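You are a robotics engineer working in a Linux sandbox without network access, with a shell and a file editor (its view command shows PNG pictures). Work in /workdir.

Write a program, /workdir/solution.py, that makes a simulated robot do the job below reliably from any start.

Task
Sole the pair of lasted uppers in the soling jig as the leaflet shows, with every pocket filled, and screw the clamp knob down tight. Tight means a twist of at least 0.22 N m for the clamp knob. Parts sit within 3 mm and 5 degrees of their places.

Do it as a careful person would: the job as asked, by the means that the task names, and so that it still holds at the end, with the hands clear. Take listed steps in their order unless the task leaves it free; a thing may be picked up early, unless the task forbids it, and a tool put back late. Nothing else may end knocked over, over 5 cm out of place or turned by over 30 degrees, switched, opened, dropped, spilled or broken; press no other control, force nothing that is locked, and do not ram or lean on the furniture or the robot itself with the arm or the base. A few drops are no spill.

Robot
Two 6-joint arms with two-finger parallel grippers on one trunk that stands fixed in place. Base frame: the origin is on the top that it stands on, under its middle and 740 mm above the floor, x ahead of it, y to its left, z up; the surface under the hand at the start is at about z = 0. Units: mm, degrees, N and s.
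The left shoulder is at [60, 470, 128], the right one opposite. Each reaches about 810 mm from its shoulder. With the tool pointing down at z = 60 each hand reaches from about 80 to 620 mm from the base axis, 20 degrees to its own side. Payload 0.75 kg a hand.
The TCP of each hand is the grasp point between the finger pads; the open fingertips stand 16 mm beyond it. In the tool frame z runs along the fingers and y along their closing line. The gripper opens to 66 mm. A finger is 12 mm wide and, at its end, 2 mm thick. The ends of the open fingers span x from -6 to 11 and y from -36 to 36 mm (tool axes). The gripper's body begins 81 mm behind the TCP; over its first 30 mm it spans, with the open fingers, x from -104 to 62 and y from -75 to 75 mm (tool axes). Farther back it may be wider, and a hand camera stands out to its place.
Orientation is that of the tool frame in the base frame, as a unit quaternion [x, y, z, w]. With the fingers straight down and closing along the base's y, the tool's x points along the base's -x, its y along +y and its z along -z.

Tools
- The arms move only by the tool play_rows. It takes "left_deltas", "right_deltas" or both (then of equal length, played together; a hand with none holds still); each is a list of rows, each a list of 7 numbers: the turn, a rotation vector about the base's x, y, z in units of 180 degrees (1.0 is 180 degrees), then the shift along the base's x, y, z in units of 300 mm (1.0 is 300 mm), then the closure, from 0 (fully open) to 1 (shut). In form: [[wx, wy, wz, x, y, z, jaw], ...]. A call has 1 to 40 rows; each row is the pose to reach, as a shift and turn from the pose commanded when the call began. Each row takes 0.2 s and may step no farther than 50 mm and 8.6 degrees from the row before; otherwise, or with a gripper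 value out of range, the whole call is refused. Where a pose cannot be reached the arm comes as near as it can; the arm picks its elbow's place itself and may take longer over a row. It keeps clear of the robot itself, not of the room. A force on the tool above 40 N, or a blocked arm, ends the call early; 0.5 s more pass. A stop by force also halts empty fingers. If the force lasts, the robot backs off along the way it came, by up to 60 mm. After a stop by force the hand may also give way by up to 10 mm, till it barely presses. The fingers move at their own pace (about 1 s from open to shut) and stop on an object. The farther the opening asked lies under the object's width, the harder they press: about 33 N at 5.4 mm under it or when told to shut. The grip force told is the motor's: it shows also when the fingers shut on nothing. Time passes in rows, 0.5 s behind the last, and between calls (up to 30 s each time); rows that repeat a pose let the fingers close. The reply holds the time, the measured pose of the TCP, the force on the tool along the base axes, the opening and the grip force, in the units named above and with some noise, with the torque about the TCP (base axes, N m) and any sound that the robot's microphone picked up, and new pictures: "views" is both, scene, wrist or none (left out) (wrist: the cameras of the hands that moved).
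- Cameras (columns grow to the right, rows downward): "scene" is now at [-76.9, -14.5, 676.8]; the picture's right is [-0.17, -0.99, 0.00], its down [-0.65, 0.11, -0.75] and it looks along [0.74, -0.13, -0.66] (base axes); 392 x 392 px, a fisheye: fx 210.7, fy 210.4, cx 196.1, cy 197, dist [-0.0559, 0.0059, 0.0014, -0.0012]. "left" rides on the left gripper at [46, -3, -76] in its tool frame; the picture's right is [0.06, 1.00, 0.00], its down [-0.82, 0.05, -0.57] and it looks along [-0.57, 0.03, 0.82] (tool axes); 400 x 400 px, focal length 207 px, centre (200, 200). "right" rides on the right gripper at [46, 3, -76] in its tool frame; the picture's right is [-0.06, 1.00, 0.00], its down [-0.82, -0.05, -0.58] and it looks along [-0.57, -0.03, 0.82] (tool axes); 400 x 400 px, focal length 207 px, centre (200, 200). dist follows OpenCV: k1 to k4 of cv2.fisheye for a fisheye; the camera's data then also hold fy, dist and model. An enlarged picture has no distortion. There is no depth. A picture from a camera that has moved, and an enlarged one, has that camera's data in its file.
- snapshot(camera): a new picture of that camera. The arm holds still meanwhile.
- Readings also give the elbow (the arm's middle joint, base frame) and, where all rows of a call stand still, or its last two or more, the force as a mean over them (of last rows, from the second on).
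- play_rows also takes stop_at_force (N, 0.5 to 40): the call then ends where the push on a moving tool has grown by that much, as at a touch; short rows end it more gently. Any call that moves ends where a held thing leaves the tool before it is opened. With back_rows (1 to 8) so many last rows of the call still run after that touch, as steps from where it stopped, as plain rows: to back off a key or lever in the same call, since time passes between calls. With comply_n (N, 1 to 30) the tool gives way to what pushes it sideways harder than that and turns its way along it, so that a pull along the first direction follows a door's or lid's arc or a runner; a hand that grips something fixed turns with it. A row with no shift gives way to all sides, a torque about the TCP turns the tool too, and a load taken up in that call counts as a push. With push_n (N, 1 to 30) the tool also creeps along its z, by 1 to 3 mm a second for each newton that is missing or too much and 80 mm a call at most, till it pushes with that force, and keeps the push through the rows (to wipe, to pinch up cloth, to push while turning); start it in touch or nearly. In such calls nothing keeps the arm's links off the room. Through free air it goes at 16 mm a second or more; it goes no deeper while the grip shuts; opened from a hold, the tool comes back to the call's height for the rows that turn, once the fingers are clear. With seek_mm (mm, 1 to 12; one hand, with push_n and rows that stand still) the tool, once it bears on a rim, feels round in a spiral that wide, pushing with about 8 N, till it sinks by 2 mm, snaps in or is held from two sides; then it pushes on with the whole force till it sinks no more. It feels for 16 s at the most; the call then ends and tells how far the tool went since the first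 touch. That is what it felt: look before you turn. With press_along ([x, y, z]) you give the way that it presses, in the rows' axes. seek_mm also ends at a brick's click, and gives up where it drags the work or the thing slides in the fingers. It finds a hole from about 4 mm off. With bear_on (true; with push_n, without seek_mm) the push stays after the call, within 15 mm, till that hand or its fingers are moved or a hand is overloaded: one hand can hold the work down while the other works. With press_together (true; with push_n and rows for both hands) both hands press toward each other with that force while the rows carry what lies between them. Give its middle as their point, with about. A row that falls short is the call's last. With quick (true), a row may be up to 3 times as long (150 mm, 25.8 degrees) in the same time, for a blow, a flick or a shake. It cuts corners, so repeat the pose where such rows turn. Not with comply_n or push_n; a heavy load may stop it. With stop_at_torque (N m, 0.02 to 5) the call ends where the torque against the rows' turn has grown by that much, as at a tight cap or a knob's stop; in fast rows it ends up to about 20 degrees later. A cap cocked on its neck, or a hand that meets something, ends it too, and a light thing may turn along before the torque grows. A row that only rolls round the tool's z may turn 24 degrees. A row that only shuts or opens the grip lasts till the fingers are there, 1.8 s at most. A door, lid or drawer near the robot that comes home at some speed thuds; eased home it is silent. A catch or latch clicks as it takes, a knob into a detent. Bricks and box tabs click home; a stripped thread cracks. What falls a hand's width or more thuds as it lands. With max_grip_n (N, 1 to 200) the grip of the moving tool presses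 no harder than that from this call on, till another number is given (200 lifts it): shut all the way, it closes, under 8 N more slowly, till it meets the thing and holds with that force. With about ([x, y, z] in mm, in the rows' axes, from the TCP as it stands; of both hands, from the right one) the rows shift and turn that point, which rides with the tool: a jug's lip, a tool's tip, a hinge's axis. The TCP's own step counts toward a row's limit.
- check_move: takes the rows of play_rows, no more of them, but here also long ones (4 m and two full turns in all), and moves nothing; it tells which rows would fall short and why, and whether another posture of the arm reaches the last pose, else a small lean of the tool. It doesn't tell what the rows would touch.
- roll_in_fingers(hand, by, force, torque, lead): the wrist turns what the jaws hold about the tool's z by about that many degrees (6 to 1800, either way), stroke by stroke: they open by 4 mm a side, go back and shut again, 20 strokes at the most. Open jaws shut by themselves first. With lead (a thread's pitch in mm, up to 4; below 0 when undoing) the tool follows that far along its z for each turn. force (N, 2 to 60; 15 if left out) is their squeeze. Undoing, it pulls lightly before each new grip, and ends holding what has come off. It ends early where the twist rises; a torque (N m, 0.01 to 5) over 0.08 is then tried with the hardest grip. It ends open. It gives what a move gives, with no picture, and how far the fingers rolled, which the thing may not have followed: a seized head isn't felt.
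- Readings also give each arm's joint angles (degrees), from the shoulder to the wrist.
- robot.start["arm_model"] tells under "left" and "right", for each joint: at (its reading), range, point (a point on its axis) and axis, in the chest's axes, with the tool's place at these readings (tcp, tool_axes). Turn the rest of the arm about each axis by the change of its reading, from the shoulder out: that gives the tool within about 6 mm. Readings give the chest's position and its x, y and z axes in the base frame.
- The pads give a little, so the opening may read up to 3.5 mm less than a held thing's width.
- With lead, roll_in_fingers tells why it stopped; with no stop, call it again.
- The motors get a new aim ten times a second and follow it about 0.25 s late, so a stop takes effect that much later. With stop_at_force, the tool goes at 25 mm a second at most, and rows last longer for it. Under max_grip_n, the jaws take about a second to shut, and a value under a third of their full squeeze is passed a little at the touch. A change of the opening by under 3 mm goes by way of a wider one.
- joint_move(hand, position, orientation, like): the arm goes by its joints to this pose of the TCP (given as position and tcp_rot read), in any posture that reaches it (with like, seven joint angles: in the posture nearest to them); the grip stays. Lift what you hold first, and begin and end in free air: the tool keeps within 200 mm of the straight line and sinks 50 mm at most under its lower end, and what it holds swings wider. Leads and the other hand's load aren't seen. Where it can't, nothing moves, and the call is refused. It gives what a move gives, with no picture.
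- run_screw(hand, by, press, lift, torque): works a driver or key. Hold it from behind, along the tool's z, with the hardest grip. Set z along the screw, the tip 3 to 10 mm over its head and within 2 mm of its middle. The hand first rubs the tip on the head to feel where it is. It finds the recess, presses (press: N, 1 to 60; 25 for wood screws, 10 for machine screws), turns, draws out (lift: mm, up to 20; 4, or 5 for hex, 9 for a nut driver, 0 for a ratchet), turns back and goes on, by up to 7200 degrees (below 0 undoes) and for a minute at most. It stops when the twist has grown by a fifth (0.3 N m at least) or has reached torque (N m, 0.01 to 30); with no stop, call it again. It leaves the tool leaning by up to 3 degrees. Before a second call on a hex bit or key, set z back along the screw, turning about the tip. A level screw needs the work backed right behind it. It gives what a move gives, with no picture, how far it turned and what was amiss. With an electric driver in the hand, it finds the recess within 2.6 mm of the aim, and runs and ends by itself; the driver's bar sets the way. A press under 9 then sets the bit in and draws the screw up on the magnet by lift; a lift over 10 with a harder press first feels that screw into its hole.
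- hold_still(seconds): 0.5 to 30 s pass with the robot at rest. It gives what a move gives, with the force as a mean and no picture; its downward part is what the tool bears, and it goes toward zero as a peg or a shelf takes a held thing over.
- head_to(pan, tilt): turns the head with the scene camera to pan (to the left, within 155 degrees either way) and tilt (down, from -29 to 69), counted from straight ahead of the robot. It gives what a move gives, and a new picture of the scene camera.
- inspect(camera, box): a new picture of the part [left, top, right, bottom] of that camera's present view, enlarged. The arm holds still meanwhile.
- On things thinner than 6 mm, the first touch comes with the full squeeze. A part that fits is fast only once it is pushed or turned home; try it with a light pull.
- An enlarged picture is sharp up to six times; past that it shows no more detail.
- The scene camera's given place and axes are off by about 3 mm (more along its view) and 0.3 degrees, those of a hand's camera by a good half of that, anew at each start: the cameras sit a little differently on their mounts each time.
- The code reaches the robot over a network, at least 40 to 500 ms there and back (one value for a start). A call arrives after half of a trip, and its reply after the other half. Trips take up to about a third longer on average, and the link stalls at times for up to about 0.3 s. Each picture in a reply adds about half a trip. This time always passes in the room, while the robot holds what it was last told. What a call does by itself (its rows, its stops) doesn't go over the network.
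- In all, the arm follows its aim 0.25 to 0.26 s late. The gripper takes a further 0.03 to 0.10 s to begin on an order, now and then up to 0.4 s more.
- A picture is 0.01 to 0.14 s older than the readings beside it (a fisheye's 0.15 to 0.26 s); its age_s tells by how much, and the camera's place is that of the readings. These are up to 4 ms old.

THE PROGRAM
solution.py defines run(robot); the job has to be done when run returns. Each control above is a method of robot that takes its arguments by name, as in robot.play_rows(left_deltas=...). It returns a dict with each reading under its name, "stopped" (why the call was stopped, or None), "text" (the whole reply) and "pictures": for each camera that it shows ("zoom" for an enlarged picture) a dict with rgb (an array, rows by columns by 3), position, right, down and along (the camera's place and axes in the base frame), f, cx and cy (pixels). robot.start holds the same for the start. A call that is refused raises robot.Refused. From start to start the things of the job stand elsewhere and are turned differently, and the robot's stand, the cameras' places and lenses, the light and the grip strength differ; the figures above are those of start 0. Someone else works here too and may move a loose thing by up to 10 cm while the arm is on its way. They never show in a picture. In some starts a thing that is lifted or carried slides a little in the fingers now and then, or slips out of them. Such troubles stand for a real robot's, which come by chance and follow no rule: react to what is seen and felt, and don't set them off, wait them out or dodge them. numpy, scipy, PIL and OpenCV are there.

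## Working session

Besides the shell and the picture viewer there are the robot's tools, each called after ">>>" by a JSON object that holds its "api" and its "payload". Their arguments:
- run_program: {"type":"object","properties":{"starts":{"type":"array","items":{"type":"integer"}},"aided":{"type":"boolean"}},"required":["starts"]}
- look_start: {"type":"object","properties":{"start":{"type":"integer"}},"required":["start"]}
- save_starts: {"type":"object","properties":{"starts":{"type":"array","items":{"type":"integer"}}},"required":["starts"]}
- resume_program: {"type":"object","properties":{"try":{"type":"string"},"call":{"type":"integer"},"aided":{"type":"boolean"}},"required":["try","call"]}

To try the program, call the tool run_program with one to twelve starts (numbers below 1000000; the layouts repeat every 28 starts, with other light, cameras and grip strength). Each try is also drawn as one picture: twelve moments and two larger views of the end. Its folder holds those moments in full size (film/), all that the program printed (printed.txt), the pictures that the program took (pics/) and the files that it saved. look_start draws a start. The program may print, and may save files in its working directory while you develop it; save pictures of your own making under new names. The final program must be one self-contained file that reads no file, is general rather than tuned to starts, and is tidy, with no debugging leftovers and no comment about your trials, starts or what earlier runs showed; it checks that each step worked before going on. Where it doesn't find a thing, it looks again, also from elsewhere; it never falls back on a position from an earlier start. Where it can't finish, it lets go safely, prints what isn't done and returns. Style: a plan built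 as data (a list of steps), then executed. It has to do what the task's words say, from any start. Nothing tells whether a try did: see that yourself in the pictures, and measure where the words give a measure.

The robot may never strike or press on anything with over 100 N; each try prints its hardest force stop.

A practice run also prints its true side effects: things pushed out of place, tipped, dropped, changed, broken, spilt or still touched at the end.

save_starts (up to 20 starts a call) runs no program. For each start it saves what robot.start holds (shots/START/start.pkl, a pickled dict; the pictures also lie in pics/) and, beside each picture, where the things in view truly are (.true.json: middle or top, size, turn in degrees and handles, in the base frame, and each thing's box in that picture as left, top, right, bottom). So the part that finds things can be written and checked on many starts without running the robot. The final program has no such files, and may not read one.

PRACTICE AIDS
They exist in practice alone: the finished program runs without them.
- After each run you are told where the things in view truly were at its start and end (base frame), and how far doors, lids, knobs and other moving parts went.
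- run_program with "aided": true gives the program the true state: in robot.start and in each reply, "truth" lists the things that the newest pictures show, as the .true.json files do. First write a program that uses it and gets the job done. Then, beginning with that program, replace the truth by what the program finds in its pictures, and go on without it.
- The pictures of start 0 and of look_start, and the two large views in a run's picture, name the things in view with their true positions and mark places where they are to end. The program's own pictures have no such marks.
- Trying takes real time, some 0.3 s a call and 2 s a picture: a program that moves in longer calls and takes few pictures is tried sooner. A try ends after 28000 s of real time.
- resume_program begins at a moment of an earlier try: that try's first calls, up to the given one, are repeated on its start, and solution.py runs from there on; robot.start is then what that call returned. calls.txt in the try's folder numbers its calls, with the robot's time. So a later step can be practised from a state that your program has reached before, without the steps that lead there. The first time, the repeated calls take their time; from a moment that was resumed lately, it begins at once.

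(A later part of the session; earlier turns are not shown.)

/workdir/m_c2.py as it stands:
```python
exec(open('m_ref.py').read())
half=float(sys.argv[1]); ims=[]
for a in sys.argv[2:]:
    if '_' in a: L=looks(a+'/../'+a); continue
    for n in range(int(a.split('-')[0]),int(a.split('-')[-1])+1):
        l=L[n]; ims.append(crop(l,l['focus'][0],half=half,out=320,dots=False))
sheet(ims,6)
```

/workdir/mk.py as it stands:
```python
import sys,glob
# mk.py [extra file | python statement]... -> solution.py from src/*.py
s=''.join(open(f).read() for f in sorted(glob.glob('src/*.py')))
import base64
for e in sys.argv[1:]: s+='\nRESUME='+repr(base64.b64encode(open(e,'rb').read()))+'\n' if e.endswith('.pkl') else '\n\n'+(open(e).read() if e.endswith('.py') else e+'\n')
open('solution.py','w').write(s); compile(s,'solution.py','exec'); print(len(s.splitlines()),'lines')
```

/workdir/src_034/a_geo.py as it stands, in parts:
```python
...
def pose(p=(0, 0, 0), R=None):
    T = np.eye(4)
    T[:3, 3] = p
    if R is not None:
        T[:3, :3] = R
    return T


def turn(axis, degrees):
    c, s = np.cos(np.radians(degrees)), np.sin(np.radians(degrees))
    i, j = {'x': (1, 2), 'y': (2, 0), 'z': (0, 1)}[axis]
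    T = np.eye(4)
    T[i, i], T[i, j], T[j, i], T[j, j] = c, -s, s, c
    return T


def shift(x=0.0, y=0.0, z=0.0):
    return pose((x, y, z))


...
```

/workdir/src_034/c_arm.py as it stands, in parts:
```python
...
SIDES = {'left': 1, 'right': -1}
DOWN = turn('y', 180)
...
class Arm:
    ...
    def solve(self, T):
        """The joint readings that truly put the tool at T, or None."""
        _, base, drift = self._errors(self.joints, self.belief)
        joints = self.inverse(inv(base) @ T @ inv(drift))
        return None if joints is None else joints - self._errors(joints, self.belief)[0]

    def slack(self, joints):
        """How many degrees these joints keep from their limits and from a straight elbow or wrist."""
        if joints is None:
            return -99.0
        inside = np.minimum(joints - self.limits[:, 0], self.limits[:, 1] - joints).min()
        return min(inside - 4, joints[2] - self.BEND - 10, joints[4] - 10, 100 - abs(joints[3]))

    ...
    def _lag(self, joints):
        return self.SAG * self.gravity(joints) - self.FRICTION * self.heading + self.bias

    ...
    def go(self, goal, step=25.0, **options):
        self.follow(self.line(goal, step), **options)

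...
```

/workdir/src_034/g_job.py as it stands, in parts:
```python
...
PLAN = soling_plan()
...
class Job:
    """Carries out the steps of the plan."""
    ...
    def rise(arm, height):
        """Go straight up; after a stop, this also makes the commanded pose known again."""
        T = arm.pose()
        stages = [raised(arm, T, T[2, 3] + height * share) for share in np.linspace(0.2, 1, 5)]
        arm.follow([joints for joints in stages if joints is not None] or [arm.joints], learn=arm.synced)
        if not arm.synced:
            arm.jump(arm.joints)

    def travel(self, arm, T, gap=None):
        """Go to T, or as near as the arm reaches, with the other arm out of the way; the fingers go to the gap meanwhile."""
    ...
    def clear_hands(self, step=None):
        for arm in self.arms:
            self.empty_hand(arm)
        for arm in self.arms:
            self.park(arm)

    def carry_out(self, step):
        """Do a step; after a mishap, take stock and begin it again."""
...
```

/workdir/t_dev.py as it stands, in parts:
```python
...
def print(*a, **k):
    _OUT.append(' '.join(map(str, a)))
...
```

>>> {"api": "run_program", "payload": {"starts": [9,5,10,18]}}

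```text
start 9: the program ran to its end; ended at 6 s after 2 calls; force stops 0; side effects: none; picture: runs/036_start9/film.png
truly, at the start (base frame, mm): left outsole middle [441.0, 173.0, 5.0], turned 7.0 degrees; left midsole middle [447.0, 291.0, 11.0], turned 0.0 degrees; cushion pad middle [585.0, 256.0, 5.0], turned -87.0 degrees; cushion pad middle [250.0, 56.0, 5.0], turned 102.0 degrees; cushion pad middle [241.0, 125.0, 5.0], turned 23.0 degrees; heel light middle [181.0, 334.0, 5.0], turned -146.0 degrees; press cap middle [112.0, 167.0, 9.0], turned -66.0 degrees; right outsole middle [449.0, -197.0, 5.0], turned 3.0 degrees; right midsole middle [486.0, -371.0, 11.0], turned 89.0 degrees; lasted right upper middle [288.0, -469.0, 41.0], turned -57.0 degrees; cushion pad middle [452.0, -259.0, 5.0], turned -180.0 degrees; cushion pad middle [229.0, -270.0, 5.0], turned 179.0 degrees; heel light middle [347.0, -323.0, 5.0], turned -93.0 degrees; press cap middle [295.0, -302.0, 9.0], turned 98.0 degrees; press bar middle [612.0, -371.0, 6.0], turned -105.0 degrees; clamp knob middle [258.0, -136.0, 9.0], turned 174.0 degrees
truly, at the end (base frame, mm): left outsole middle [441.0, 173.0, 5.0], turned 7.0 degrees; left midsole middle [447.0, 291.0, 11.0], turned 0.0 degrees; lasted left upper middle [480.0, 485.0, 41.0], turned 172.0 degrees; cushion pad middle [585.0, 256.0, 5.0], turned -87.0 degrees; cushion pad middle [250.0, 56.0, 5.0], turned 102.0 degrees; cushion pad middle [241.0, 125.0, 5.0], turned 23.0 degrees; heel light middle [181.0, 334.0, 5.0], turned -146.0 degrees; press cap middle [112.0, 167.0, 9.0], turned -66.0 degrees; right outsole middle [449.0, -197.0, 5.0], turned 3.0 degrees; right midsole middle [486.0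, -371.0, 11.0], turned 89.0 degrees; lasted right upper middle [288.0, -469.0, 41.0], turned -57.0 degrees; cushion pad middle [229.0, -270.0, 5.0], turned 179.0 degrees; heel light middle [347.0, -323.0, 5.0], turned -93.0 degrees; arch shank middle [483.0, -515.0, 5.0], turned 153.0 degrees; press cap middle [295.0, -302.0, 9.0], turned 98.0 degrees; press bar middle [612.0, -371.0, 6.0], turned -105.0 degrees
^^^^
  File "solution.py", line 628, in jump
    aim = self._aims([joints])[0]
          ~~~~~~~~~~^^^^^^^^^^
  File "solution.py", line 572, in _aims
    moving = np.abs(joints - before) > 0.12
                    ~~~~~~~^~~~~~~~
TypeError: unsupported operand type(s) for -: 'NoneType' and 'float'

END calls 2 t 5.3 real 3

start 5: the program ran to its end; ended at 5 s after 2 calls; force stops 0; side effects: none; picture: runs/036_start5/film.png
truly, at the start (base frame, mm): left outsole middle [432.0, 189.0, 5.0], turned 2.0 degrees; left midsole middle [448.0, 334.0, 11.0], turned -3.0 degrees; lasted left upper middle [502.0, 467.0, 41.0], turned 148.0 degrees; cushion pad middle [273.0, -79.0, 5.0], turned 105.0 degrees; cushion pad middle [296.0, 247.0, 5.0], turned 27.0 degrees; cushion pad middle [321.0, 157.0, 5.0], turned -59.0 degrees; heel light middle [266.0, 137.0, 5.0], turned 117.0 degrees; arch shank middle [352.0, 399.0, 5.0], turned 174.0 degrees; press cap middle [267.0, 345.0, 9.0], turned 155.0 degrees; right outsole middle [412.0, -210.0, 5.0], turned -178.0 degrees; right midsole middle [574.0, -318.0, 11.0], turned 17.0 degrees; lasted right upper middle [423.0, -505.0, 41.0], turned -45.0 degrees; cushion pad middle [251.0, -137.0, 5.0], turned 81.0 degrees; cushion pad middle [224.0, -242.0, 5.0], turned -35.0 degrees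; heel light middle [179.0, -344.0, 5.0], turned 28.0 degrees; press cap middle [155.0, -60.0, 9.0], turned -33.0 degrees
truly, at the end (base frame, mm): left outsole middle [432.0, 189.0, 5.0], turned 2.0 degrees; left midsole middle [448.0, 334.0, 11.0], turned -3.0 degrees; lasted left upper middle [502.0, 467.0, 41.0], turned 148.0 degrees; cushion pad middle [273.0, -79.0, 5.0], turned 105.0 degrees; cushion pad middle [296.0, 247.0, 5.0], turned 27.0 degrees; cushion pad middle [321.0, 157.0, 5.0], turned -59.0 degrees; heel light middle [266.0, 137.0, 5.0], turned 117.0 degrees; arch shank middle [352.0, 399.0, 5.0], turned 174.0 degrees; press cap middle [267.0, 345.0, 9.0], turned 155.0 degrees; right outsole middle [412.0, -210.0, 5.0], turned -178.0 degrees; right midsole middle [574.0, -318.0, 11.0], turned 17.0 degrees; lasted right upper middle [423.0, -505.0, 41.0], turned -45.0 degrees; cushion pad middle [392.0, -345.0, 5.0], turned 133.0 degrees; heel light middle [179.0, -344.0, 5.0], turned 28.0 degrees; press cap middle [155.0, -60.0, 9.0], turned -33.0 degrees; press bar middle [584.0, -464.0, 6.0], turned 122.0 degrees
^^^^
  File "solution.py", line 628, in jump
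    aim = self._aims([joints])[0]
          ~~~~~~~~~~^^^^^^^^^^
  File "solution.py", line 572, in _aims
    moving = np.abs(joints - before) > 0.12
                    ~~~~~~~^~~~~~~~
TypeError: unsupported operand type(s) for -: 'NoneType' and 'float'

END calls 2 t 4.9 real 3

start 10: the program ran to its end; ended at 5 s after 2 calls; force stops 0; side effects: none; picture: runs/036_start10/film.png
truly, at the start (base frame, mm): left outsole middle [343.0, 159.0, 5.0], turned 1.0 degrees; left midsole middle [266.0, 308.0, 11.0], turned 180.0 degrees; lasted left upper middle [411.0, 448.0, 41.0], turned 68.0 degrees; cushion pad middle [226.0, 436.0, 5.0], turned -9.0 degrees; heel light middle [193.0, 42.0, 5.0], turned -170.0 degrees; press cap middle [157.0, 188.0, 9.0], turned -144.0 degrees; right outsole middle [292.0, -214.0, 5.0], turned 171.0 degrees; right midsole middle [556.0, -372.0, 11.0], turned 71.0 degrees; lasted right upper middle [277.0, -498.0, 41.0], turned -86.0 degrees; cushion pad middle [247.0, -381.0, 5.0], turned 90.0 degrees; cushion pad middle [150.0, -372.0, 5.0], turned -63.0 degrees; arch shank middle [109.0, -357.0, 5.0], turned 92.0 degrees; press cap middle [53.0, -327.0, 9.0], turned -147.0 degrees; press bar middle [398.0, -447.0, 6.0], turned 109.0 degrees; clamp knob middle [138.0, 116.0, 9.0], turned -62.0 degrees; soling leaflet middle [547.0, -18.0, 133.0], turned -91.0 degrees
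truly, at the end (base frame, mm): left outsole middle [343.0, 159.0, 5.0], turned 1.0 degrees; left midsole middle [266.0, 308.0, 11.0], turned 180.0 degrees; lasted left upper middle [411.0, 448.0, 41.0], turned 68.0 degrees; cushion pad middle [226.0, 436.0, 5.0], turned -9.0 degrees; press cap middle [157.0, 188.0, 9.0], turned -144.0 degrees; right outsole middle [292.0, -214.0, 5.0], turned 171.0 degrees; right midsole middle [556.0, -372.0, 11.0], turned 71.0 degrees; lasted right upper middle [277.0, -498.0, 41.0], turned -86.0 degrees; cushion pad middle [247.0, -381.0, 5.0], turned 90.0 degrees; cushion pad middle [150.0, -372.0, 5.0], turned -63.0 degrees; arch shank middle [109.0, -357.0, 5.0], turned 92.0 degrees; press cap middle [53.0, -327.0, 9.0], turned -147.0 degrees; press bar middle [398.0, -447.0, 6.0], turned 109.0 degrees; clamp knob middle [138.0, 116.0, 9.0], turned -62.0 degrees; left cavity frame middle [338.0, -839.0, 14.0], turned -90.0 degrees
^^^^
  File "solution.py", line 628, in jump
    aim = self._aims([joints])[0]
          ~~~~~~~~~~^^^^^^^^^^
  File "solution.py", line 572, in _aims
    moving = np.abs(joints - before) > 0.12
                    ~~~~~~~^~~~~~~~
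TypeError: unsupported operand type(s) for -: 'NoneType' and 'float'

END calls 2 t 4.8 real 3

start 18: the program ran to its end; ended at 6 s after 2 calls; force stops 0; side effects: none; picture: runs/036_start18/film.png
truly, at the start (base frame, mm): left outsole middle [448.0, 156.0, 5.0], turned -6.0 degrees; left midsole middle [437.0, 323.0, 11.0], turned -29.0 degrees; lasted left upper middle [634.0, 426.0, 41.0], turned 37.0 degrees; cushion pad middle [250.0, -103.0, 5.0], turned 89.0 degrees; cushion pad middle [253.0, 267.0, 5.0], turned -116.0 degrees; heel light middle [219.0, 456.0, 5.0], turned -35.0 degrees; arch shank middle [281.0, 226.0, 5.0], turned 0.0 degrees; press cap middle [184.0, 180.0, 9.0], turned 154.0 degrees; right outsole middle [436.0, -219.0, 5.0], turned 2.0 degrees; right midsole middle [164.0, -276.0, 11.0], turned -74.0 degrees; lasted right upper middle [415.0, -370.0, 41.0], turned 168.0 degrees; cushion pad middle [203.0, -80.0, 5.0], turned 157.0 degrees; cushion pad middle [286.0, -435.0, 5.0], turned 90.0 degrees; cushion pad middle [320.0, -295.0, 5.0], turned 28.0 degrees; heel light middle [559.0, -274.0, 5.0], turned 116.0 degrees; arch shank middle [499.0, -287.0, 5.0], turned 152.0 degrees
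truly, at the end (base frame, mm): left outsole middle [448.0, 156.0, 5.0], turned -6.0 degrees; left midsole middle [437.0, 323.0, 11.0], turned -29.0 degrees; lasted left upper middle [634.0, 426.0, 41.0], turned 37.0 degrees; cushion pad middle [250.0, -103.0, 5.0], turned 89.0 degrees; cushion pad middle [253.0, 267.0, 5.0], turned -116.0 degrees; heel light middle [219.0, 456.0, 5.0], turned -35.0 degrees; arch shank middle [281.0, 226.0, 5.0], turned 0.0 degrees; press cap middle [184.0, 180.0, 9.0], turned 154.0 degrees; right outsole middle [436.0, -219.0, 5.0], turned 2.0 degrees; right midsole middle [164.0, -276.0, 11.0], turned -74.0 degrees; lasted right upper middle [415.0, -370.0, 41.0], turned 168.0 degrees; cushion pad middle [203.0, -80.0, 5.0], turned 157.0 degrees; cushion pad middle [286.0, -435.0, 5.0], turned 90.0 degrees; cushion pad middle [320.0, -295.0, 5.0], turned 28.0 degrees; press cap middle [213.0, 7.0, 9.0], turned 9.0 degrees; press bar middle [528.0, -499.0, 6.0], turned 13.0 degrees
^^^^
  File "solution.py", line 628, in jump
    aim = self._aims([joints])[0]
          ~~~~~~~~~~^^^^^^^^^^
  File "solution.py", line 572, in _aims
    moving = np.abs(joints - before) > 0.12
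                    ~~~~~~~^~~~~~~~
TypeError: unsupported operand type(s) for -: 'NoneType' and 'float'

END calls 2 t 5.4 real 3
```

```bash
cd /workdir && cat > x_lag.py <<'E'
def _run(robot):
    global VERBOSE
    VERBOSE = False
    job = Job(robot); job.carry_out(PLAN[0]); J = job.scene.jig.pose()
    for arm in job.arms:
        s = SIDES[arm.side]
        for x, y, yaw in ((42, 70, -90), (42, 70, 0), (-25, 75, 0)):
            T = J @ shift(x, y * s, 72) @ turn('z', yaw * s) @ DOWN
            if arm.slack(arm.solve(T)) < 0: continue
            job.travel(arm, T, 18); arm.bias[:] = 0
            for z, st in ((-22, 8), (-32, 0.5), (0, 8), (-22, 8), (-32, 0.5), (-22, 8), (-27, 3), (-32, 0.5)):
                arm.go(shift(z=z) @ T, st, learn=False)
                print('  LAG', arm.side, x, yaw, z, st, arm.joints.round(), arm.heading.astype(int), (arm.joints - arm.aim - arm._lag(arm.joints)).round(2), (arm.pose() - shift(z=z) @ T)[:3, 3].round(1))
            job.rise(arm, 40)
    job.clear_hands()
E
python mk.py t_dev.py x_lag.py
```

```text
2044 lines
```

>>> {"api": "run_program", "payload": {"starts": [9,5,10,18]}}

```text
start 9: the program ran to its end; ended at 288 s after 96 calls; force stops 0; side effects: none; picture: runs/037_start9/film.png
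truly, at the start (base frame, mm): left outsole middle [441.0, 173.0, 5.0], turned 7.0 degrees; left midsole middle [447.0, 291.0, 11.0], turned 0.0 degrees; cushion pad middle [585.0, 256.0, 5.0], turned -87.0 degrees; cushion pad middle [250.0, 56.0, 5.0], turned 102.0 degrees; cushion pad middle [241.0, 125.0, 5.0], turned 23.0 degrees; heel light middle [181.0, 334.0, 5.0], turned -146.0 degrees; press cap middle [112.0, 167.0, 9.0], turned -66.0 degrees; right outsole middle [449.0, -197.0, 5.0], turned 3.0 degrees; right midsole middle [486.0, -371.0, 11.0], turned 89.0 degrees; lasted right upper middle [288.0, -469.0, 41.0], turned -57.0 degrees; cushion pad middle [452.0, -259.0, 5.0], turned -180.0 degrees; cushion pad middle [229.0, -270.0, 5.0], turned 179.0 degrees; heel light middle [347.0, -323.0, 5.0], turned -93.0 degrees; press cap middle [295.0, -302.0, 9.0], turned 98.0 degrees; press bar middle [612.0, -371.0, 6.0], turned -105.0 degrees; clamp knob middle [258.0, -136.0, 9.0], turned 174.0 degrees
truly, at the end (base frame, mm): left outsole middle [441.0, 173.0, 5.0], turned 7.0 degrees; left midsole middle [447.0, 291.0, 11.0], turned 0.0 degrees; lasted left upper middle [480.0, 485.0, 41.0], turned 172.0 degrees; cushion pad middle [585.0, 256.0, 5.0], turned -87.0 degrees; cushion pad middle [250.0, 56.0, 5.0], turned 102.0 degrees; cushion pad middle [241.0, 125.0, 5.0], turned 23.0 degrees; heel light middle [181.0, 334.0, 5.0], turned -146.0 degrees; arch shank middle [617.0, 302.0, 5.0], turned -165.0 degrees; press cap middle [112.0, 167.0, 9.0], turned -66.0 degrees; right outsole middle [449.0, -197.0, 5.0], turned 3.0 degrees; right midsole middle [486.0, -371.0, 11.0], turned 89.0 degrees; lasted right upper middle [288.0, -469.0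, 41.0], turned -57.0 degrees; cushion pad middle [452.0, -259.0, 5.0], turned -180.0 degrees; cushion pad middle [229.0, -270.0, 5.0], turned 179.0 degrees; heel light middle [347.0, -323.0, 5.0], turned -93.0 degrees; arch shank middle [483.0, -515.0, 5.0], turned 153.0 degrees
END calls 96 t 287.8 real 214

start 5: the program ran to its end; ended at 269 s after 96 calls; force stops 0; side effects: none; picture: runs/037_start5/film.png
truly, at the start (base frame, mm): left outsole middle [432.0, 189.0, 5.0], turned 2.0 degrees; left midsole middle [448.0, 334.0, 11.0], turned -3.0 degrees; lasted left upper middle [502.0, 467.0, 41.0], turned 148.0 degrees; cushion pad middle [273.0, -79.0, 5.0], turned 105.0 degrees; cushion pad middle [296.0, 247.0, 5.0], turned 27.0 degrees; cushion pad middle [321.0, 157.0, 5.0], turned -59.0 degrees; heel light middle [266.0, 137.0, 5.0], turned 117.0 degrees; arch shank middle [352.0, 399.0, 5.0], turned 174.0 degrees; press cap middle [267.0, 345.0, 9.0], turned 155.0 degrees; right outsole middle [412.0, -210.0, 5.0], turned -178.0 degrees; right midsole middle [574.0, -318.0, 11.0], turned 17.0 degrees; lasted right upper middle [423.0, -505.0, 41.0], turned -45.0 degrees; cushion pad middle [251.0, -137.0, 5.0], turned 81.0 degrees; cushion pad middle [224.0, -242.0, 5.0], turned -35.0 degrees; heel light middle [179.0, -344.0, 5.0], turned 28.0 degrees; press cap middle [155.0, -60.0, 9.0], turned -33.0 degrees
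truly, at the end (base frame, mm): left outsole middle [432.0, 189.0, 5.0], turned 2.0 degrees; left midsole middle [448.0, 334.0, 11.0], turned -3.0 degrees; lasted left upper middle [502.0, 467.0, 41.0], turned 148.0 degrees; cushion pad middle [296.0, 247.0, 5.0], turned 27.0 degrees; cushion pad middle [321.0, 157.0, 5.0], turned -59.0 degrees; heel light middle [266.0, 137.0, 5.0], turned 117.0 degrees; arch shank middle [352.0, 399.0, 5.0], turned 174.0 degrees; press cap middle [267.0, 345.0, 9.0], turned 155.0 degrees; right outsole middle [412.0, -210.0, 5.0], turned -178.0 degrees; right midsole middle [574.0, -318.0, 11.0], turned 17.0 degrees; lasted right upper middle [423.0, -505.0, 41.0], turned -45.0 degrees; cushion pad middle [224.0, -242.0, 5.0], turned -35.0 degrees; cushion pad middle [392.0, -345.0, 5.0], turned 133.0 degrees; heel light middle [179.0, -344.0, 5.0], turned 28.0 degrees; arch shank middle [435.0, -353.0, 5.0], turned 105.0 degrees; press cap middle [155.0, -60.0, 9.0], turned -33.0 degrees
END calls 96 t 268.9 real 204

start 10: the program ran to its end; ended at 251 s after 95 calls; force stops 0; side effects: none; picture: runs/037_start10/film.png
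truly, at the start (base frame, mm): left outsole middle [343.0, 159.0, 5.0], turned 1.0 degrees; left midsole middle [266.0, 308.0, 11.0], turned 180.0 degrees; lasted left upper middle [411.0, 448.0, 41.0], turned 68.0 degrees; cushion pad middle [226.0, 436.0, 5.0], turned -9.0 degrees; heel light middle [193.0, 42.0, 5.0], turned -170.0 degrees; press cap middle [157.0, 188.0, 9.0], turned -144.0 degrees; right outsole middle [292.0, -214.0, 5.0], turned 171.0 degrees; right midsole middle [556.0, -372.0, 11.0], turned 71.0 degrees; lasted right upper middle [277.0, -498.0, 41.0], turned -86.0 degrees; cushion pad middle [247.0, -381.0, 5.0], turned 90.0 degrees; cushion pad middle [150.0, -372.0, 5.0], turned -63.0 degrees; arch shank middle [109.0, -357.0, 5.0], turned 92.0 degrees; press cap middle [53.0, -327.0, 9.0], turned -147.0 degrees; press bar middle [398.0, -447.0, 6.0], turned 109.0 degrees; clamp knob middle [138.0, 116.0, 9.0], turned -62.0 degrees; soling leaflet middle [547.0, -18.0, 133.0], turned -91.0 degrees
truly, at the end (base frame, mm): left outsole middle [343.0, 159.0, 5.0], turned 1.0 degrees; left midsole middle [266.0, 308.0, 11.0], turned 180.0 degrees; lasted left upper middle [411.0, 448.0, 41.0], turned 68.0 degrees; heel light middle [193.0, 42.0, 5.0], turned -170.0 degrees; press cap middle [157.0, 188.0, 9.0], turned -144.0 degrees; right outsole middle [292.0, -214.0, 5.0], turned 171.0 degrees; right midsole middle [556.0, -372.0, 11.0], turned 71.0 degrees; lasted right upper middle [277.0, -498.0, 41.0], turned -86.0 degrees; cushion pad middle [247.0, -381.0, 5.0], turned 90.0 degrees; cushion pad middle [150.0, -372.0, 5.0], turned -63.0 degrees; heel light middle [457.0, -277.0, 5.0], turned -84.0 degrees; arch shank middle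 [109.0, -357.0, 5.0], turned 92.0 degrees; press cap middle [53.0, -327.0, 9.0], turned -147.0 degrees; press bar middle [398.0, -447.0, 6.0], turned 109.0 degrees; clamp knob middle [138.0, 116.0, 9.0], turned -62.0 degrees; left cavity frame middle [338.0, -839.0, 14.0], turned -90.0 degrees
END calls 95 t 250.9 real 199

start 18: the program ran to its end; ended at 302 s after 97 calls; force stops 0; side effects: none; picture: runs/037_start18/film.png
truly, at the start (base frame, mm): left outsole middle [448.0, 156.0, 5.0], turned -6.0 degrees; left midsole middle [437.0, 323.0, 11.0], turned -29.0 degrees; lasted left upper middle [634.0, 426.0, 41.0], turned 37.0 degrees; cushion pad middle [250.0, -103.0, 5.0], turned 89.0 degrees; cushion pad middle [253.0, 267.0, 5.0], turned -116.0 degrees; heel light middle [219.0, 456.0, 5.0], turned -35.0 degrees; arch shank middle [281.0, 226.0, 5.0], turned 0.0 degrees; press cap middle [184.0, 180.0, 9.0], turned 154.0 degrees; right outsole middle [436.0, -219.0, 5.0], turned 2.0 degrees; right midsole middle [164.0, -276.0, 11.0], turned -74.0 degrees; lasted right upper middle [415.0, -370.0, 41.0], turned 168.0 degrees; cushion pad middle [203.0, -80.0, 5.0], turned 157.0 degrees; cushion pad middle [286.0, -435.0, 5.0], turned 90.0 degrees; cushion pad middle [320.0, -295.0, 5.0], turned 28.0 degrees; heel light middle [559.0, -274.0, 5.0], turned 116.0 degrees; arch shank middle [499.0, -287.0, 5.0], turned 152.0 degrees
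truly, at the end (base frame, mm): left outsole middle [448.0, 156.0, 5.0], turned -6.0 degrees; left midsole middle [437.0, 323.0, 11.0], turned -29.0 degrees; lasted left upper middle [634.0, 426.0, 41.0], turned 37.0 degrees; cushion pad middle [253.0, 267.0, 5.0], turned -116.0 degrees; arch shank middle [281.0, 226.0, 5.0], turned 0.0 degrees; press cap middle [184.0, 180.0, 9.0], turned 154.0 degrees; right outsole middle [436.0, -219.0, 5.0], turned 2.0 degrees; right midsole middle [164.0, -276.0, 11.0], turned -74.0 degrees; lasted right upper middle [415.0, -370.0, 41.0], turned 168.0 degrees; cushion pad middle [286.0, -435.0, 5.0], turned 90.0 degrees; cushion pad middle [320.0, -295.0, 5.0], turned 28.0 degrees; heel light middle [559.0, -274.0, 5.0], turned 116.0 degrees; arch shank middle [499.0, -287.0, 5.0], turned 152.0 degrees; press cap middle [213.0, 7.0, 9.0], turned 9.0 degrees; press bar middle [528.0, -499.0, 6.0], turned 13.0 degrees; clamp knob middle [120.0, 66.0, 9.0], turned 124.0 degrees
END calls 97 t 301.7 real 217
```

```bash
cd /workdir && for s in 9 5 10 18; do echo "--$s"; grep LAG runs/037_start$s/out.txt | cut -c7- | sed 's/  */ /g' | awk 'NR<=8 || (NR>24 && NR<=32)'; done
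```

```text
--9
left 42 -90 -22 8 [ 46. 53. 38. 2. 89. -44.] [ 1 1 1 -1 -1 -1] [-0.01 0.1 -0.64 -0.03 0.48 -0.03] [ 0.6 -0.2 2.3]
left 42 -90 -32 0.5 [ 46. 54. 40. 2. 87. -44.] [ 1 1 1 -1 -1 -1] [ 0.04 0.41 -0.16 -0.01 0.27 -0.11] [-0.9 0.5 -3.2]
left 42 -90 0 8 [ 46. 53. 35. 2. 93. -45.] [ 1 -1 -1 -1 1 -1] [ 0.04 0.17 -0.32 -0.12 0.37 -0.32] [-0.3 0.3 -0.1]
left 42 -90 -22 8 [ 46. 53. 39. 2. 89. -44.] [ 1 -1 1 -1 -1 1] [ 0.06 -0.01 -0.49 -0.12 0.33 -0.04] [ 0.3 -0.6 2.7]
left 42 -90 -32 0.5 [ 46. 53. 41. 2. 87. -44.] [ 1 1 1 1 -1 1] [ 0.16 -0.28 0.45 -0.2 -0.32 0.07] [-0.8 -0.5 0.4]
left 42 -90 -22 8 [ 46. 53. 40. 2. 88. -44.] [-1 1 -1 1 1 1] [-0.06 -0.04 1.09 -0.05 -0.62 -0.04] [-0.7 1.8 -5.3]
left 42 -90 -27 3 [ 46. 53. 40. 2. 88. -44.] [-1 1 -1 1 -1 1] [-0.06 -0.04 -0.16 -0.02 0.28 -0.04] [0.3 0.7 1.2]
left 42 -90 -32 0.5 [ 46. 54. 40. 2. 87. -44.] [-1 1 1 1 -1 1] [-0.07 0.12 -0.26 -0.02 0.26 -0.13] [0.5 0.6 0.1]
right 42 -90 -22 8 [ 44. 44. 56. 0. 79. -42.] [-1 1 1 1 -1 -1] [ 0.08 0.51 -0.71 0.04 0.35 0.06] [ 0.2 1.5 -1.3]
right 42 -90 -32 0.5 [ 44. 44. 57. 0. 78. -42.] [-1 1 1 1 -1 -1] [ 0.01 0.38 -0.8 0.15 0.7 -0.01] [0. 0.9 0.4]
right 42 -90 0 8 [ 44. 43. 54. 0. 83. -42.] [-1 -1 -1 -1 1 -1] [-0.1 0.29 -0.3 -0.14 0.15 -0.06] [ 1.3 -0.7 -1.2]
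right 42 -90 -22 8 [ 44. 43. 57. 0. 79. -42.] [-1 1 1 1 -1 -1] [-0.09 0.05 -0.46 -0.16 0.33 -0.05] [ 1.5 -0.5 1.9]
right 42 -90 -32 0.5 [ 44. 44. 58. 0. 78. -42.] [-1 1 1 1 -1 -1] [-0.1 0.08 -0.42 -0.15 0.39 -0.13] [ 1.3 -0.7 1.4]
right 42 -90 -22 8 [ 44. 44. 57. 0. 79. -42.] [-1 -1 -1 1 1 1] [-0.09 0.24 -0.12 0.16 0.07 -0.05] [ 0.2 -0.2 -1.7]
right 42 -90 -27 3 [ 44. 44. 58. 0. 78. -42.] [-1 -1 1 -1 -1 1] [-0.1 -0.07 0.1 -0.13 -0.25 -0.13] [ 1.3 -0.6 0.2]
right 42 -90 -32 0.5 [ 44. 44. 58. 0. 77. -42.] [-1 1 1 1 -1 1] [-0.1 -0.04 0.09 -0.05 -0.2 0.17] [ 1. -0.5 -0. ]
--5
left 42 -90 -22 8 [ 46. 55. 36. 1. 92. -43.] [ 1 1 1 -1 -1 1] [-0.11 0.17 -0.79 -0.04 0.65 -0.34] [1.1 0.6 2.4]
left 42 -90 -32 0.5 [ 46. 55. 37. 1. 90. -43.] [ 1 1 1 -1 -1 1] [-0.02 0.52 -0.82 -0.04 0.65 -0.25] [ 0.3 0.2 -1. ]
left 42 -90 0 8 [ 46. 55. 32. 1. 96. -42.] [ 1 -1 -1 -1 1 1] [ 0.02 0.35 0.06 -0.2 -0.03 -0.02] [ 0.1 0.6 -3.8]
left 42 -90 -22 8 [ 46. 54. 37. 1. 91. -42.] [ 1 -1 1 1 -1 1] [ 0.1 -0.33 0.42 -0.21 -0.34 -0.02] [-0.1 -0.3 1.2]
left 42 -90 -32 0.5 [ 46. 55. 38. 1. 90. -42.] [ 1 1 1 1 -1 1] [ 0.24 0.38 -0.37 0.1 0.33 0.09] [-2.3 -1.7 -1.9]
left 42 -90 -22 8 [ 46. 55. 36. 1. 92. -42.] [-1 -1 -1 1 1 1] [ 0.1 0.48 -0.47 0.1 0.37 0.26] [-1.1 -0.7 -2.4]
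left 42 -90 -27 3 [ 46. 55. 37. 1. 91. -42.] [-1 -1 1 1 -1 -1] [ 0.1 0.13 -0.26 0.1 0.13 0.28] [-0.8 -1.2 0. ]
left 42 -90 -32 0.5 [ 46. 55. 38. 1. 90. -42.] [-1 -1 1 1 -1 -1] [ 0.09 -0.13 -0.15 0.09 0.15 0.27] [-0.7 -1. 2.1]
right 42 -90 -22 8 [ 44. 46. 52. -2. 84. -52.] [ 1 1 1 1 -1 1] [-0.06 0.22 -1.2 -0.04 0.9 -0.27] [1.7 0.6 4. ]
right 42 -90 -32 0.5 [ 44. 46. 54. -2. 82. -52.] [ 1 1 1 1 -1 1] [-0. 0.24 -0.41 -0.02 0.2 -0.24] [ 0.6 0.4 -0.2]
right 42 -90 0 8 [ 44. 45. 50. -1. 87. -51.] [ 1 -1 -1 1 1 1] [ 0.03 0.57 -0.14 0.09 -0.09 -0.04] [-0.3 0.7 -4.8]
right 42 -90 -22 8 [ 44. 45. 54. -1. 83. -51.] [ 1 1 1 1 -1 1] [ 0.02 -0.31 0.19 0.09 -0.4 0.04] [0.3 1.1 2. ]
right 42 -90 -32 0.5 [ 44. 46. 54. -1. 82. -51.] [ 1 1 1 1 -1 1] [ 0.02 -0.26 -0. 0.06 -0.18 0.05] [0.5 1. 2.5]
right 42 -90 -22 8 [ 44. 45. 54. -1. 83. -51.] [ 1 -1 -1 1 1 1] [ 0.07 -0.26 1.07 0.07 -0.72 0.05] [-1.9 -0.5 -2.9]
right 42 -90 -27 3 [ 44. 45. 54. -2. 82. -51.] [ 1 1 -1 1 1 1] [ 0.07 -0.53 0.52 -0.02 -0.33 0.06] [-0.6 0.2 2.5]
right 42 -90 -32 0.5 [ 44. 46. 54. -2. 82. -51.] [ 1 1 -1 1 -1 1] [ 0.08 0.13 -0.97 -0.03 0.57 0.04] [1. 1.9 3.7]
--10
left 42 -90 -22 8 [ 54. 35. 71. 3. 73. -37.] [ 1 1 1 -1 -1 -1] [-0.08 0.02 -0.54 -0.07 0.49 -0.28] [ 1.3 -0.2 2.5]
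left 42 -90 -32 0.5 [ 54. 36. 72. 3. 71. -37.] [ 1 1 1 -1 -1 1] [ 0.05 0.02 -0.34 -0.19 0.08 -0.08] [ 1. -1. 1.5]
left 42 -90 0 8 [ 54. 34. 70. 3. 76. -37.] [ 1 -1 -1 1 1 1] [ 0.09 0.18 -0.02 -0.21 0.1 0.12] [-0.3 0.3 -1.5]
left 42 -90 -22 8 [ 54. 35. 71. 4. 73. -37.] [ 1 1 1 1 -1 -1] [ 0.09 0.07 -0.63 0.09 0.56 -0.16] [-0.2 -1.5 2.5]
left 42 -90 -32 0.5 [ 54. 36. 73. 4. 71. -36.] [ 1 1 1 1 -1 1] [ 0.07 0.1 -0.26 0.08 -0.03 0.23] [ 0.1 -1.5 0.4]
left 42 -90 -22 8 [ 54. 35. 72. 4. 73. -37.] [ 1 -1 -1 1 1 -1] [ 0.06 0.27 0.09 0.19 0.1 -0.08] [-1.6 0.3 -2.8]
left 42 -90 -27 3 [ 54. 35. 72. 4. 72. -37.] [ 1 -1 1 -1 -1 -1] [ 0.04 -0.06 -0.36 0.13 0.33 -0.26] [-0.1 -1.1 2.4]
left 42 -90 -32 0.5 [ 54. 36. 72. 4. 71. -37.] [ 1 1 1 -1 -1 1] [ 0.06 0.05 -0.46 0.02 0.41 -0.05] [ 0. -1.1 1.8]
right 42 -90 -22 8 [ 52. 29. 82. 2. 69. -37.] [ 1 1 1 1 -1 -1] [ 0.15 0.09 -0.3 0. 0.15 -0. ] [-0.4 1.5 0.7]
right 42 -90 -32 0.5 [ 52. 30. 83. 2. 67. -37.] [-1 1 1 1 -1 -1] [ 0.1 0.18 -0.4 0.02 0.31 -0.01] [-0.2 1.2 0.4]
right 42 -90 0 8 [ 52. 28. 81. 2. 72. -37.] [-1 -1 -1 1 1 -1] [ 0.06 -0.05 0.24 0.22 -0.08 -0.1 ] [-1.5 0. -0.8]
right 42 -90 -22 8 [ 52. 29. 82. 2. 68. -37.] [-1 1 1 -1 -1 -1] [-0.01 -0.11 0.05 -0.17 -0.1 -0.3 ] [ 0.7 -0.2 0.7]
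right 42 -90 -32 0.5 [ 52. 30. 83. 2. 67. -37.] [-1 1 1 1 -1 1] [-0.08 0.17 -0.28 0.04 0.16 0.1 ] [ 0.9 0.2 -0.1]
right 42 -90 -22 8 [ 52. 29. 83. 2. 68. -37.] [-1 -1 -1 1 1 1] [-0.12 0.01 0.16 0.1 -0.21 -0. ] [ 0.5 -0.5 -0.9]
right 42 -90 -27 3 [ 52. 29. 83. 2. 67. -36.] [ 1 1 1 1 -1 1] [ 0.11 -0.13 0.02 0.1 -0.19 0.2 ] [-0.5 1.3 1. ]
right 42 -90 -32 0.5 [ 52. 30. 83. 2. 67. -37.] [ 1 1 1 1 -1 -1] [ 0.21 -0.02 -0.09 0.24 -0.06 -0.29] [-1.5 2.1 0.6]
--18
left 42 -90 -22 8 [ 47. 53. 39. -1. 88. -41.] [ 1 1 1 -1 -1 -1] [ 0.01 0.05 -0.65 0.14 0.4 -0.31] [ 0.2 -1.1 2.9]
left 42 -90 -32 0.5 [ 47. 53. 41. -1. 85. -41.] [ 1 1 1 -1 -1 1] [ 0.13 0.24 0.11 -0.16 -0.15 -0.31] [-0.7 -0.3 -3. ]
left 42 -90 0 8 [ 47. 52. 37. -1. 90. -40.] [-1 -1 -1 1 1 1] [ 0.15 -0.3 1.27 -0.16 -0.96 0.11] [-1.2 -0.2 -3.6]
left 42 -90 -22 8 [ 47. 52. 40. -1. 87. -40.] [-1 1 1 1 -1 1] [ 0.11 -0.17 -0.14 -0.07 0.04 0.1 ] [-0.2 -1.1 2.5]
left 42 -90 -32 0.5 [ 47. 53. 41. -1. 85. -40.] [-1 1 1 1 -1 1] [ 0.1 -0.01 -0.01 -0.07 -0.05 0.1 ] [-0.4 -0.7 0.2]
left 42 -90 -22 8 [ 47. 53. 39. -1. 87. -40.] [-1 -1 -1 1 1 1] [ 0.01 0.3 -0.48 0.01 0.3 0.08] [ 0.1 -0.3 -0.5]
left 42 -90 -27 3 [ 47. 53. 40. -1. 86. -40.] [-1 -1 1 1 -1 1] [ 0. 0.14 -0.54 0.03 0.14 0.08] [ 0.8 -1. 1.4]
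left 42 -90 -32 0.5 [ 47. 53. 41. -1. 85. -40.] [-1 -1 1 1 -1 1] [-0.02 -0.1 -0.24 0.02 0.01 0.07] [ 0.8 -0.7 2.3]
right 42 -90 -22 8 [ 44. 44. 55. 0. 81. -46.] [ 1 1 1 1 -1 -1] [ 0.12 0.12 -0.75 -0.2 0.46 -0.01] [0.8 1.4 2.7]
right 42 -90 -32 0.5 [ 44. 45. 57. 0. 79. -46.] [ 1 1 1 1 -1 -1] [ 0.2 0.23 -0.52 -0.2 0.37 0.01] [-0.4 1.4 0.4]
right 42 -90 0 8 [ 44. 43. 54. 0. 84. -46.] [-1 -1 -1 1 1 -1] [ 0.11 0.21 0.11 -0.07 -0.05 0.02] [-0.9 0.2 -2.6]
right 42 -90 -22 8 [ 44. 44. 56. 0. 81. -46.] [-1 1 1 1 -1 -1] [ 0.02 -0.05 -0.47 0.02 0.29 -0.08] [0.6 1. 2.9]
right 42 -90 -32 0.5 [ 44. 44. 57. 0. 79. -46.] [-1 1 1 1 -1 -1] [-0.03 -0.17 -0.12 0. -0.13 -0.1 ] [1.1 0.7 2.3]
right 42 -90 -22 8 [ 44. 44. 57. 0. 80. -46.] [-1 -1 -1 1 1 -1] [-0. 0.11 0.35 0.01 -0.12 -0.09] [-0.9 -0.9 -2.8]
right 42 -90 -27 3 [ 44. 44. 57. 0. 79. -46.] [-1 1 1 1 -1 -1] [-0.04 -0.33 0.29 0.03 -0.38 -0.08] [0.6 0.1 1.7]
right 42 -90 -32 0.5 [ 44. 44. 58. 0. 78. -46.] [-1 1 1 1 -1 -1] [-0.05 -0.27 0.53 0.01 -0.59 -0.08] [ 0.3 -0.3 -0.1]
```

```bash
cd /workdir && for s in "1 163" "14 162" "14 173" "6 135"; do set -- $s; echo "--- $1"; grep -B9 -A1 "^  L$2 " runs/034_start$1/out.txt | cut -c1-130; done; python m_c2.py 22 034_start1 157 160 163 034_start14 156 159 162 167 170 173 034_start6 129 132 135
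```

```text
--- 1
  gap 0.0 -> 16.2 30.1N z 21.6 F [1.   1.77 6.93]
  L155 hion pad 10:0.67/58 t midsole 3:0.74/256 sur 3.0 arm [ 0.4 -0.1 -0.2] own [-0.9 -0.2 -0.3  0.  -0.   0. ]
  L156 hion pad 10:0.67/58 t midsole 3:0.74/256 sur 3.0 arm [ 0.4 -0.1 -0.2] own [-0.9 -0.2 -0.3  0.  -0.   0. ]
  L157 hion pad 10:0.67/58 t midsole 3:0.74/256 sur 3.0 arm [ 0.4 -0.1 -0.2] own [-0.9 -0.2 -0.3  0.  -0.   0. ]
  L158 hion pad 10:0.51/58 t midsole 3:0.71/245 sur 2.7 arm [ 0.2 -0.3 -0. ] own [ 0.  -0.1 -0.2 -0.  -0.   0. ]
  L159 hion pad 10:0.54/58 t midsole 3:0.71/242 sur 4.1 arm [ 0.2 -0.3 -0. ] own [-1.7 -0.1 -0.3 -0.  -0.   0. ]
  L160 hion pad 10:0.54/58 t midsole 3:0.71/242 sur 4.1 arm [ 0.2 -0.3 -0. ] own [-1.7 -0.1 -0.3 -0.  -0.   0. ]
  L161 hion pad 10:0.27/32 t midsole 3:0.50/230 sur 5.1 arm [-0.5 -0.2  0.2] own [-0.1 -0.   0.3 -0.  -0.   0. ]
  L162 hion pad 10:0.27/32 t midsole 3:0.50/230 sur 5.1 arm [-0.5 -0.2  0.2] own [-0.1 -0.   0.3 -0.  -0.   0. ]
  L163 hion pad 10:0.27/32 t midsole 3:0.50/230 sur 5.1 arm [-0.5 -0.2  0.2] own [-0.1 -0.   0.3 -0.  -0.   0. ]
right heel pad: the cushion pad is not where it should be
--- 14
  gap 0.0 -> 16.3 30.6N z 20.6 F [-1.67 -0.17  4.03]
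  L154 hion pad 11:0.70/60 t midsole 3:0.77/281 sur 5.2 arm [ 0.  -0.3 -0.1] own [ 0.1  0.   0.4 -0.  -0.  -0. ]
  L155 hion pad 11:0.70/60 t midsole 3:0.77/281 sur 5.2 arm [ 0.  -0.3 -0.1] own [ 0.2  0.   0.3 -0.  -0.  -0. ]
  L156 hion pad 11:0.70/60 t midsole 3:0.77/281 sur 5.2 arm [ 0.  -0.3 -0.1] own [ 0.2  0.   0.3 -0.  -0.  -0. ]
  L157 hion pad 11:0.56/60 t midsole 3:0.71/273 sur 2.8 arm [ 0.  -0.2  0. ] own [ 0.1 -0.1  0.1 -0.  -0.  -0. ]
  L158 hion pad 11:0.63/60 t midsole 3:0.70/273 sur 3.8 arm [ 0.  -0.2  0. ] own [-1.5 -0.3 -0.1  0.  -0.   0. ]
  L159 hion pad 11:0.63/60 t midsole 3:0.70/273 sur 3.8 arm [ 0.  -0.2  0. ] own [-1.5 -0.3 -0.1  0.  -0.   0. ]
  L160 hion pad 11:0.28/36 t midsole 3:0.64/239 sur 3.3 arm [ 0.  -0.   0.1] own [-0.  -0.   0.1  0.  -0.  -0. ]
  L161 hion pad 11:0.28/36 t midsole 3:0.64/239 sur 3.3 arm [ 0.  -0.   0.1] own [-0.  -0.   0.1  0.  -0.  -0. ]
  L162 hion pad 11:0.28/36 t midsole 3:0.64/239 sur 3.3 arm [ 0.  -0.   0.1] own [-0.  -0.   0.1  0.  -0.  -0. ]
right heel pad: the cushion pad is not where it should be
--- 14
  gap 0.0 -> 16.5 30.5N z 19.4 F [2.91 0.62 5.05]
  L165 shion pad 9:0.67/60 t midsole 3:0.78/276 sur 2.0 arm [-0.1 -0.1  0.2] own [ 0.6 -0.1  0.4 -0.  -0.   0. ]
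  L166 shion pad 9:0.68/62 t midsole 3:0.78/276 sur 2.0 arm [-0.1 -0.1  0.2] own [ 0.7 -0.1  0.2 -0.  -0.  -0. ]
  L167 shion pad 9:0.68/62 t midsole 3:0.78/276 sur 2.0 arm [-0.1 -0.1  0.2] own [ 0.7 -0.1  0.2 -0.  -0.  -0. ]
  L168 shion pad 9:0.52/62 t midsole 3:0.73/276 sur 2.2 arm [ 0.2 -0.  -0.2] own [ 0.1 -0.2  0.   0.  -0.  -0. ]
  L169 shion pad 9:0.57/60 t midsole 3:0.73/276 sur 3.4 arm [ 0.2 -0.  -0.2] own [-1.5 -0.3  0.1 -0.  -0.   0. ]
  L170 shion pad 9:0.57/60 t midsole 3:0.73/276 sur 3.4 arm [ 0.2 -0.  -0.2] own [-1.5 -0.3  0.1 -0.  -0.   0. ]
  L171 shion pad 9:0.30/36 t midsole 3:0.66/241 sur 3.7 arm [-0.1 -0.2 -0. ] own [-0.  -0.1  0.2 -0.  -0.  -0. ]
  L172 shion pad 9:0.30/36 t midsole 3:0.66/241 sur 3.7 arm [-0.1 -0.2 -0. ] own [-0.  -0.1  0.2 -0.  -0.  -0. ]
  L173 shion pad 9:0.30/36 t midsole 3:0.66/241 sur 3.7 arm [-0.1 -0.2 -0. ] own [-0.  -0.1  0.2 -0.  -0.  -0. ]
right heel pad: the cushion pad is not where it should be
--- 6
  L127 hion pad 12:0.57/60 t midsole 3:0.57/220 sur 3.6 arm [-0.2  0.4  0. ] own [-0.1 -0.   0.3 -0.  -0.  -0. ]
  L128 hion pad 12:0.57/60 t midsole 3:0.57/220 sur 3.6 arm [-0.2  0.4  0. ] own [-0.1 -0.   0.3 -0.  -0.  -0. ]
  L129 hion pad 12:0.57/60 t midsole 3:0.57/220 sur 3.6 arm [-0.2  0.4  0. ] own [-0.1 -0.   0.3 -0.  -0.  -0. ]
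   miss [-2.   0.5  9.1  0.3  0.5 -0.1] proud 4.0 stop 5.1 [ 0.9  1.5 14.1] like 0.91
  L130 hion pad 12:0.57/60 t midsole 3:0.61/259 sur 1.8 arm [ 0.1 -0.   0.2] own [-0.1 -0.   0.1 -0.  -0.  -0. ]
  L131 hion pad 12:0.57/60 t midsole 3:0.61/259 sur 1.8 arm [ 0.1 -0.   0.2] own [-0.1 -0.   0.1 -0.  -0.  -0. ]
  L132 hion pad 12:0.57/60 t midsole 3:0.61/259 sur 1.8 arm [ 0.1 -0.   0.2] own [-0.1 -0.   0.1 -0.  -0.  -0. ]
  L133 hion pad 12:0.24/36 t midsole 3:0.54/238 sur 2.3 arm [-0.  -0.1 -0.3] own [-0.  -0.   0.2 -0.  -0.  -0. ]
  L134 hion pad 12:0.24/36 t midsole 3:0.54/238 sur 2.3 arm [-0.  -0.1 -0.3] own [-0.  -0.   0.2 -0.  -0.  -0. ]
  L135 hion pad 12:0.24/36 t midsole 3:0.54/238 sur 2.3 arm [-0.  -0.1 -0.3] own [-0.  -0.   0.2 -0.  -0.  -0. ]
right heel pad: the cushion pad is not where it should be
```

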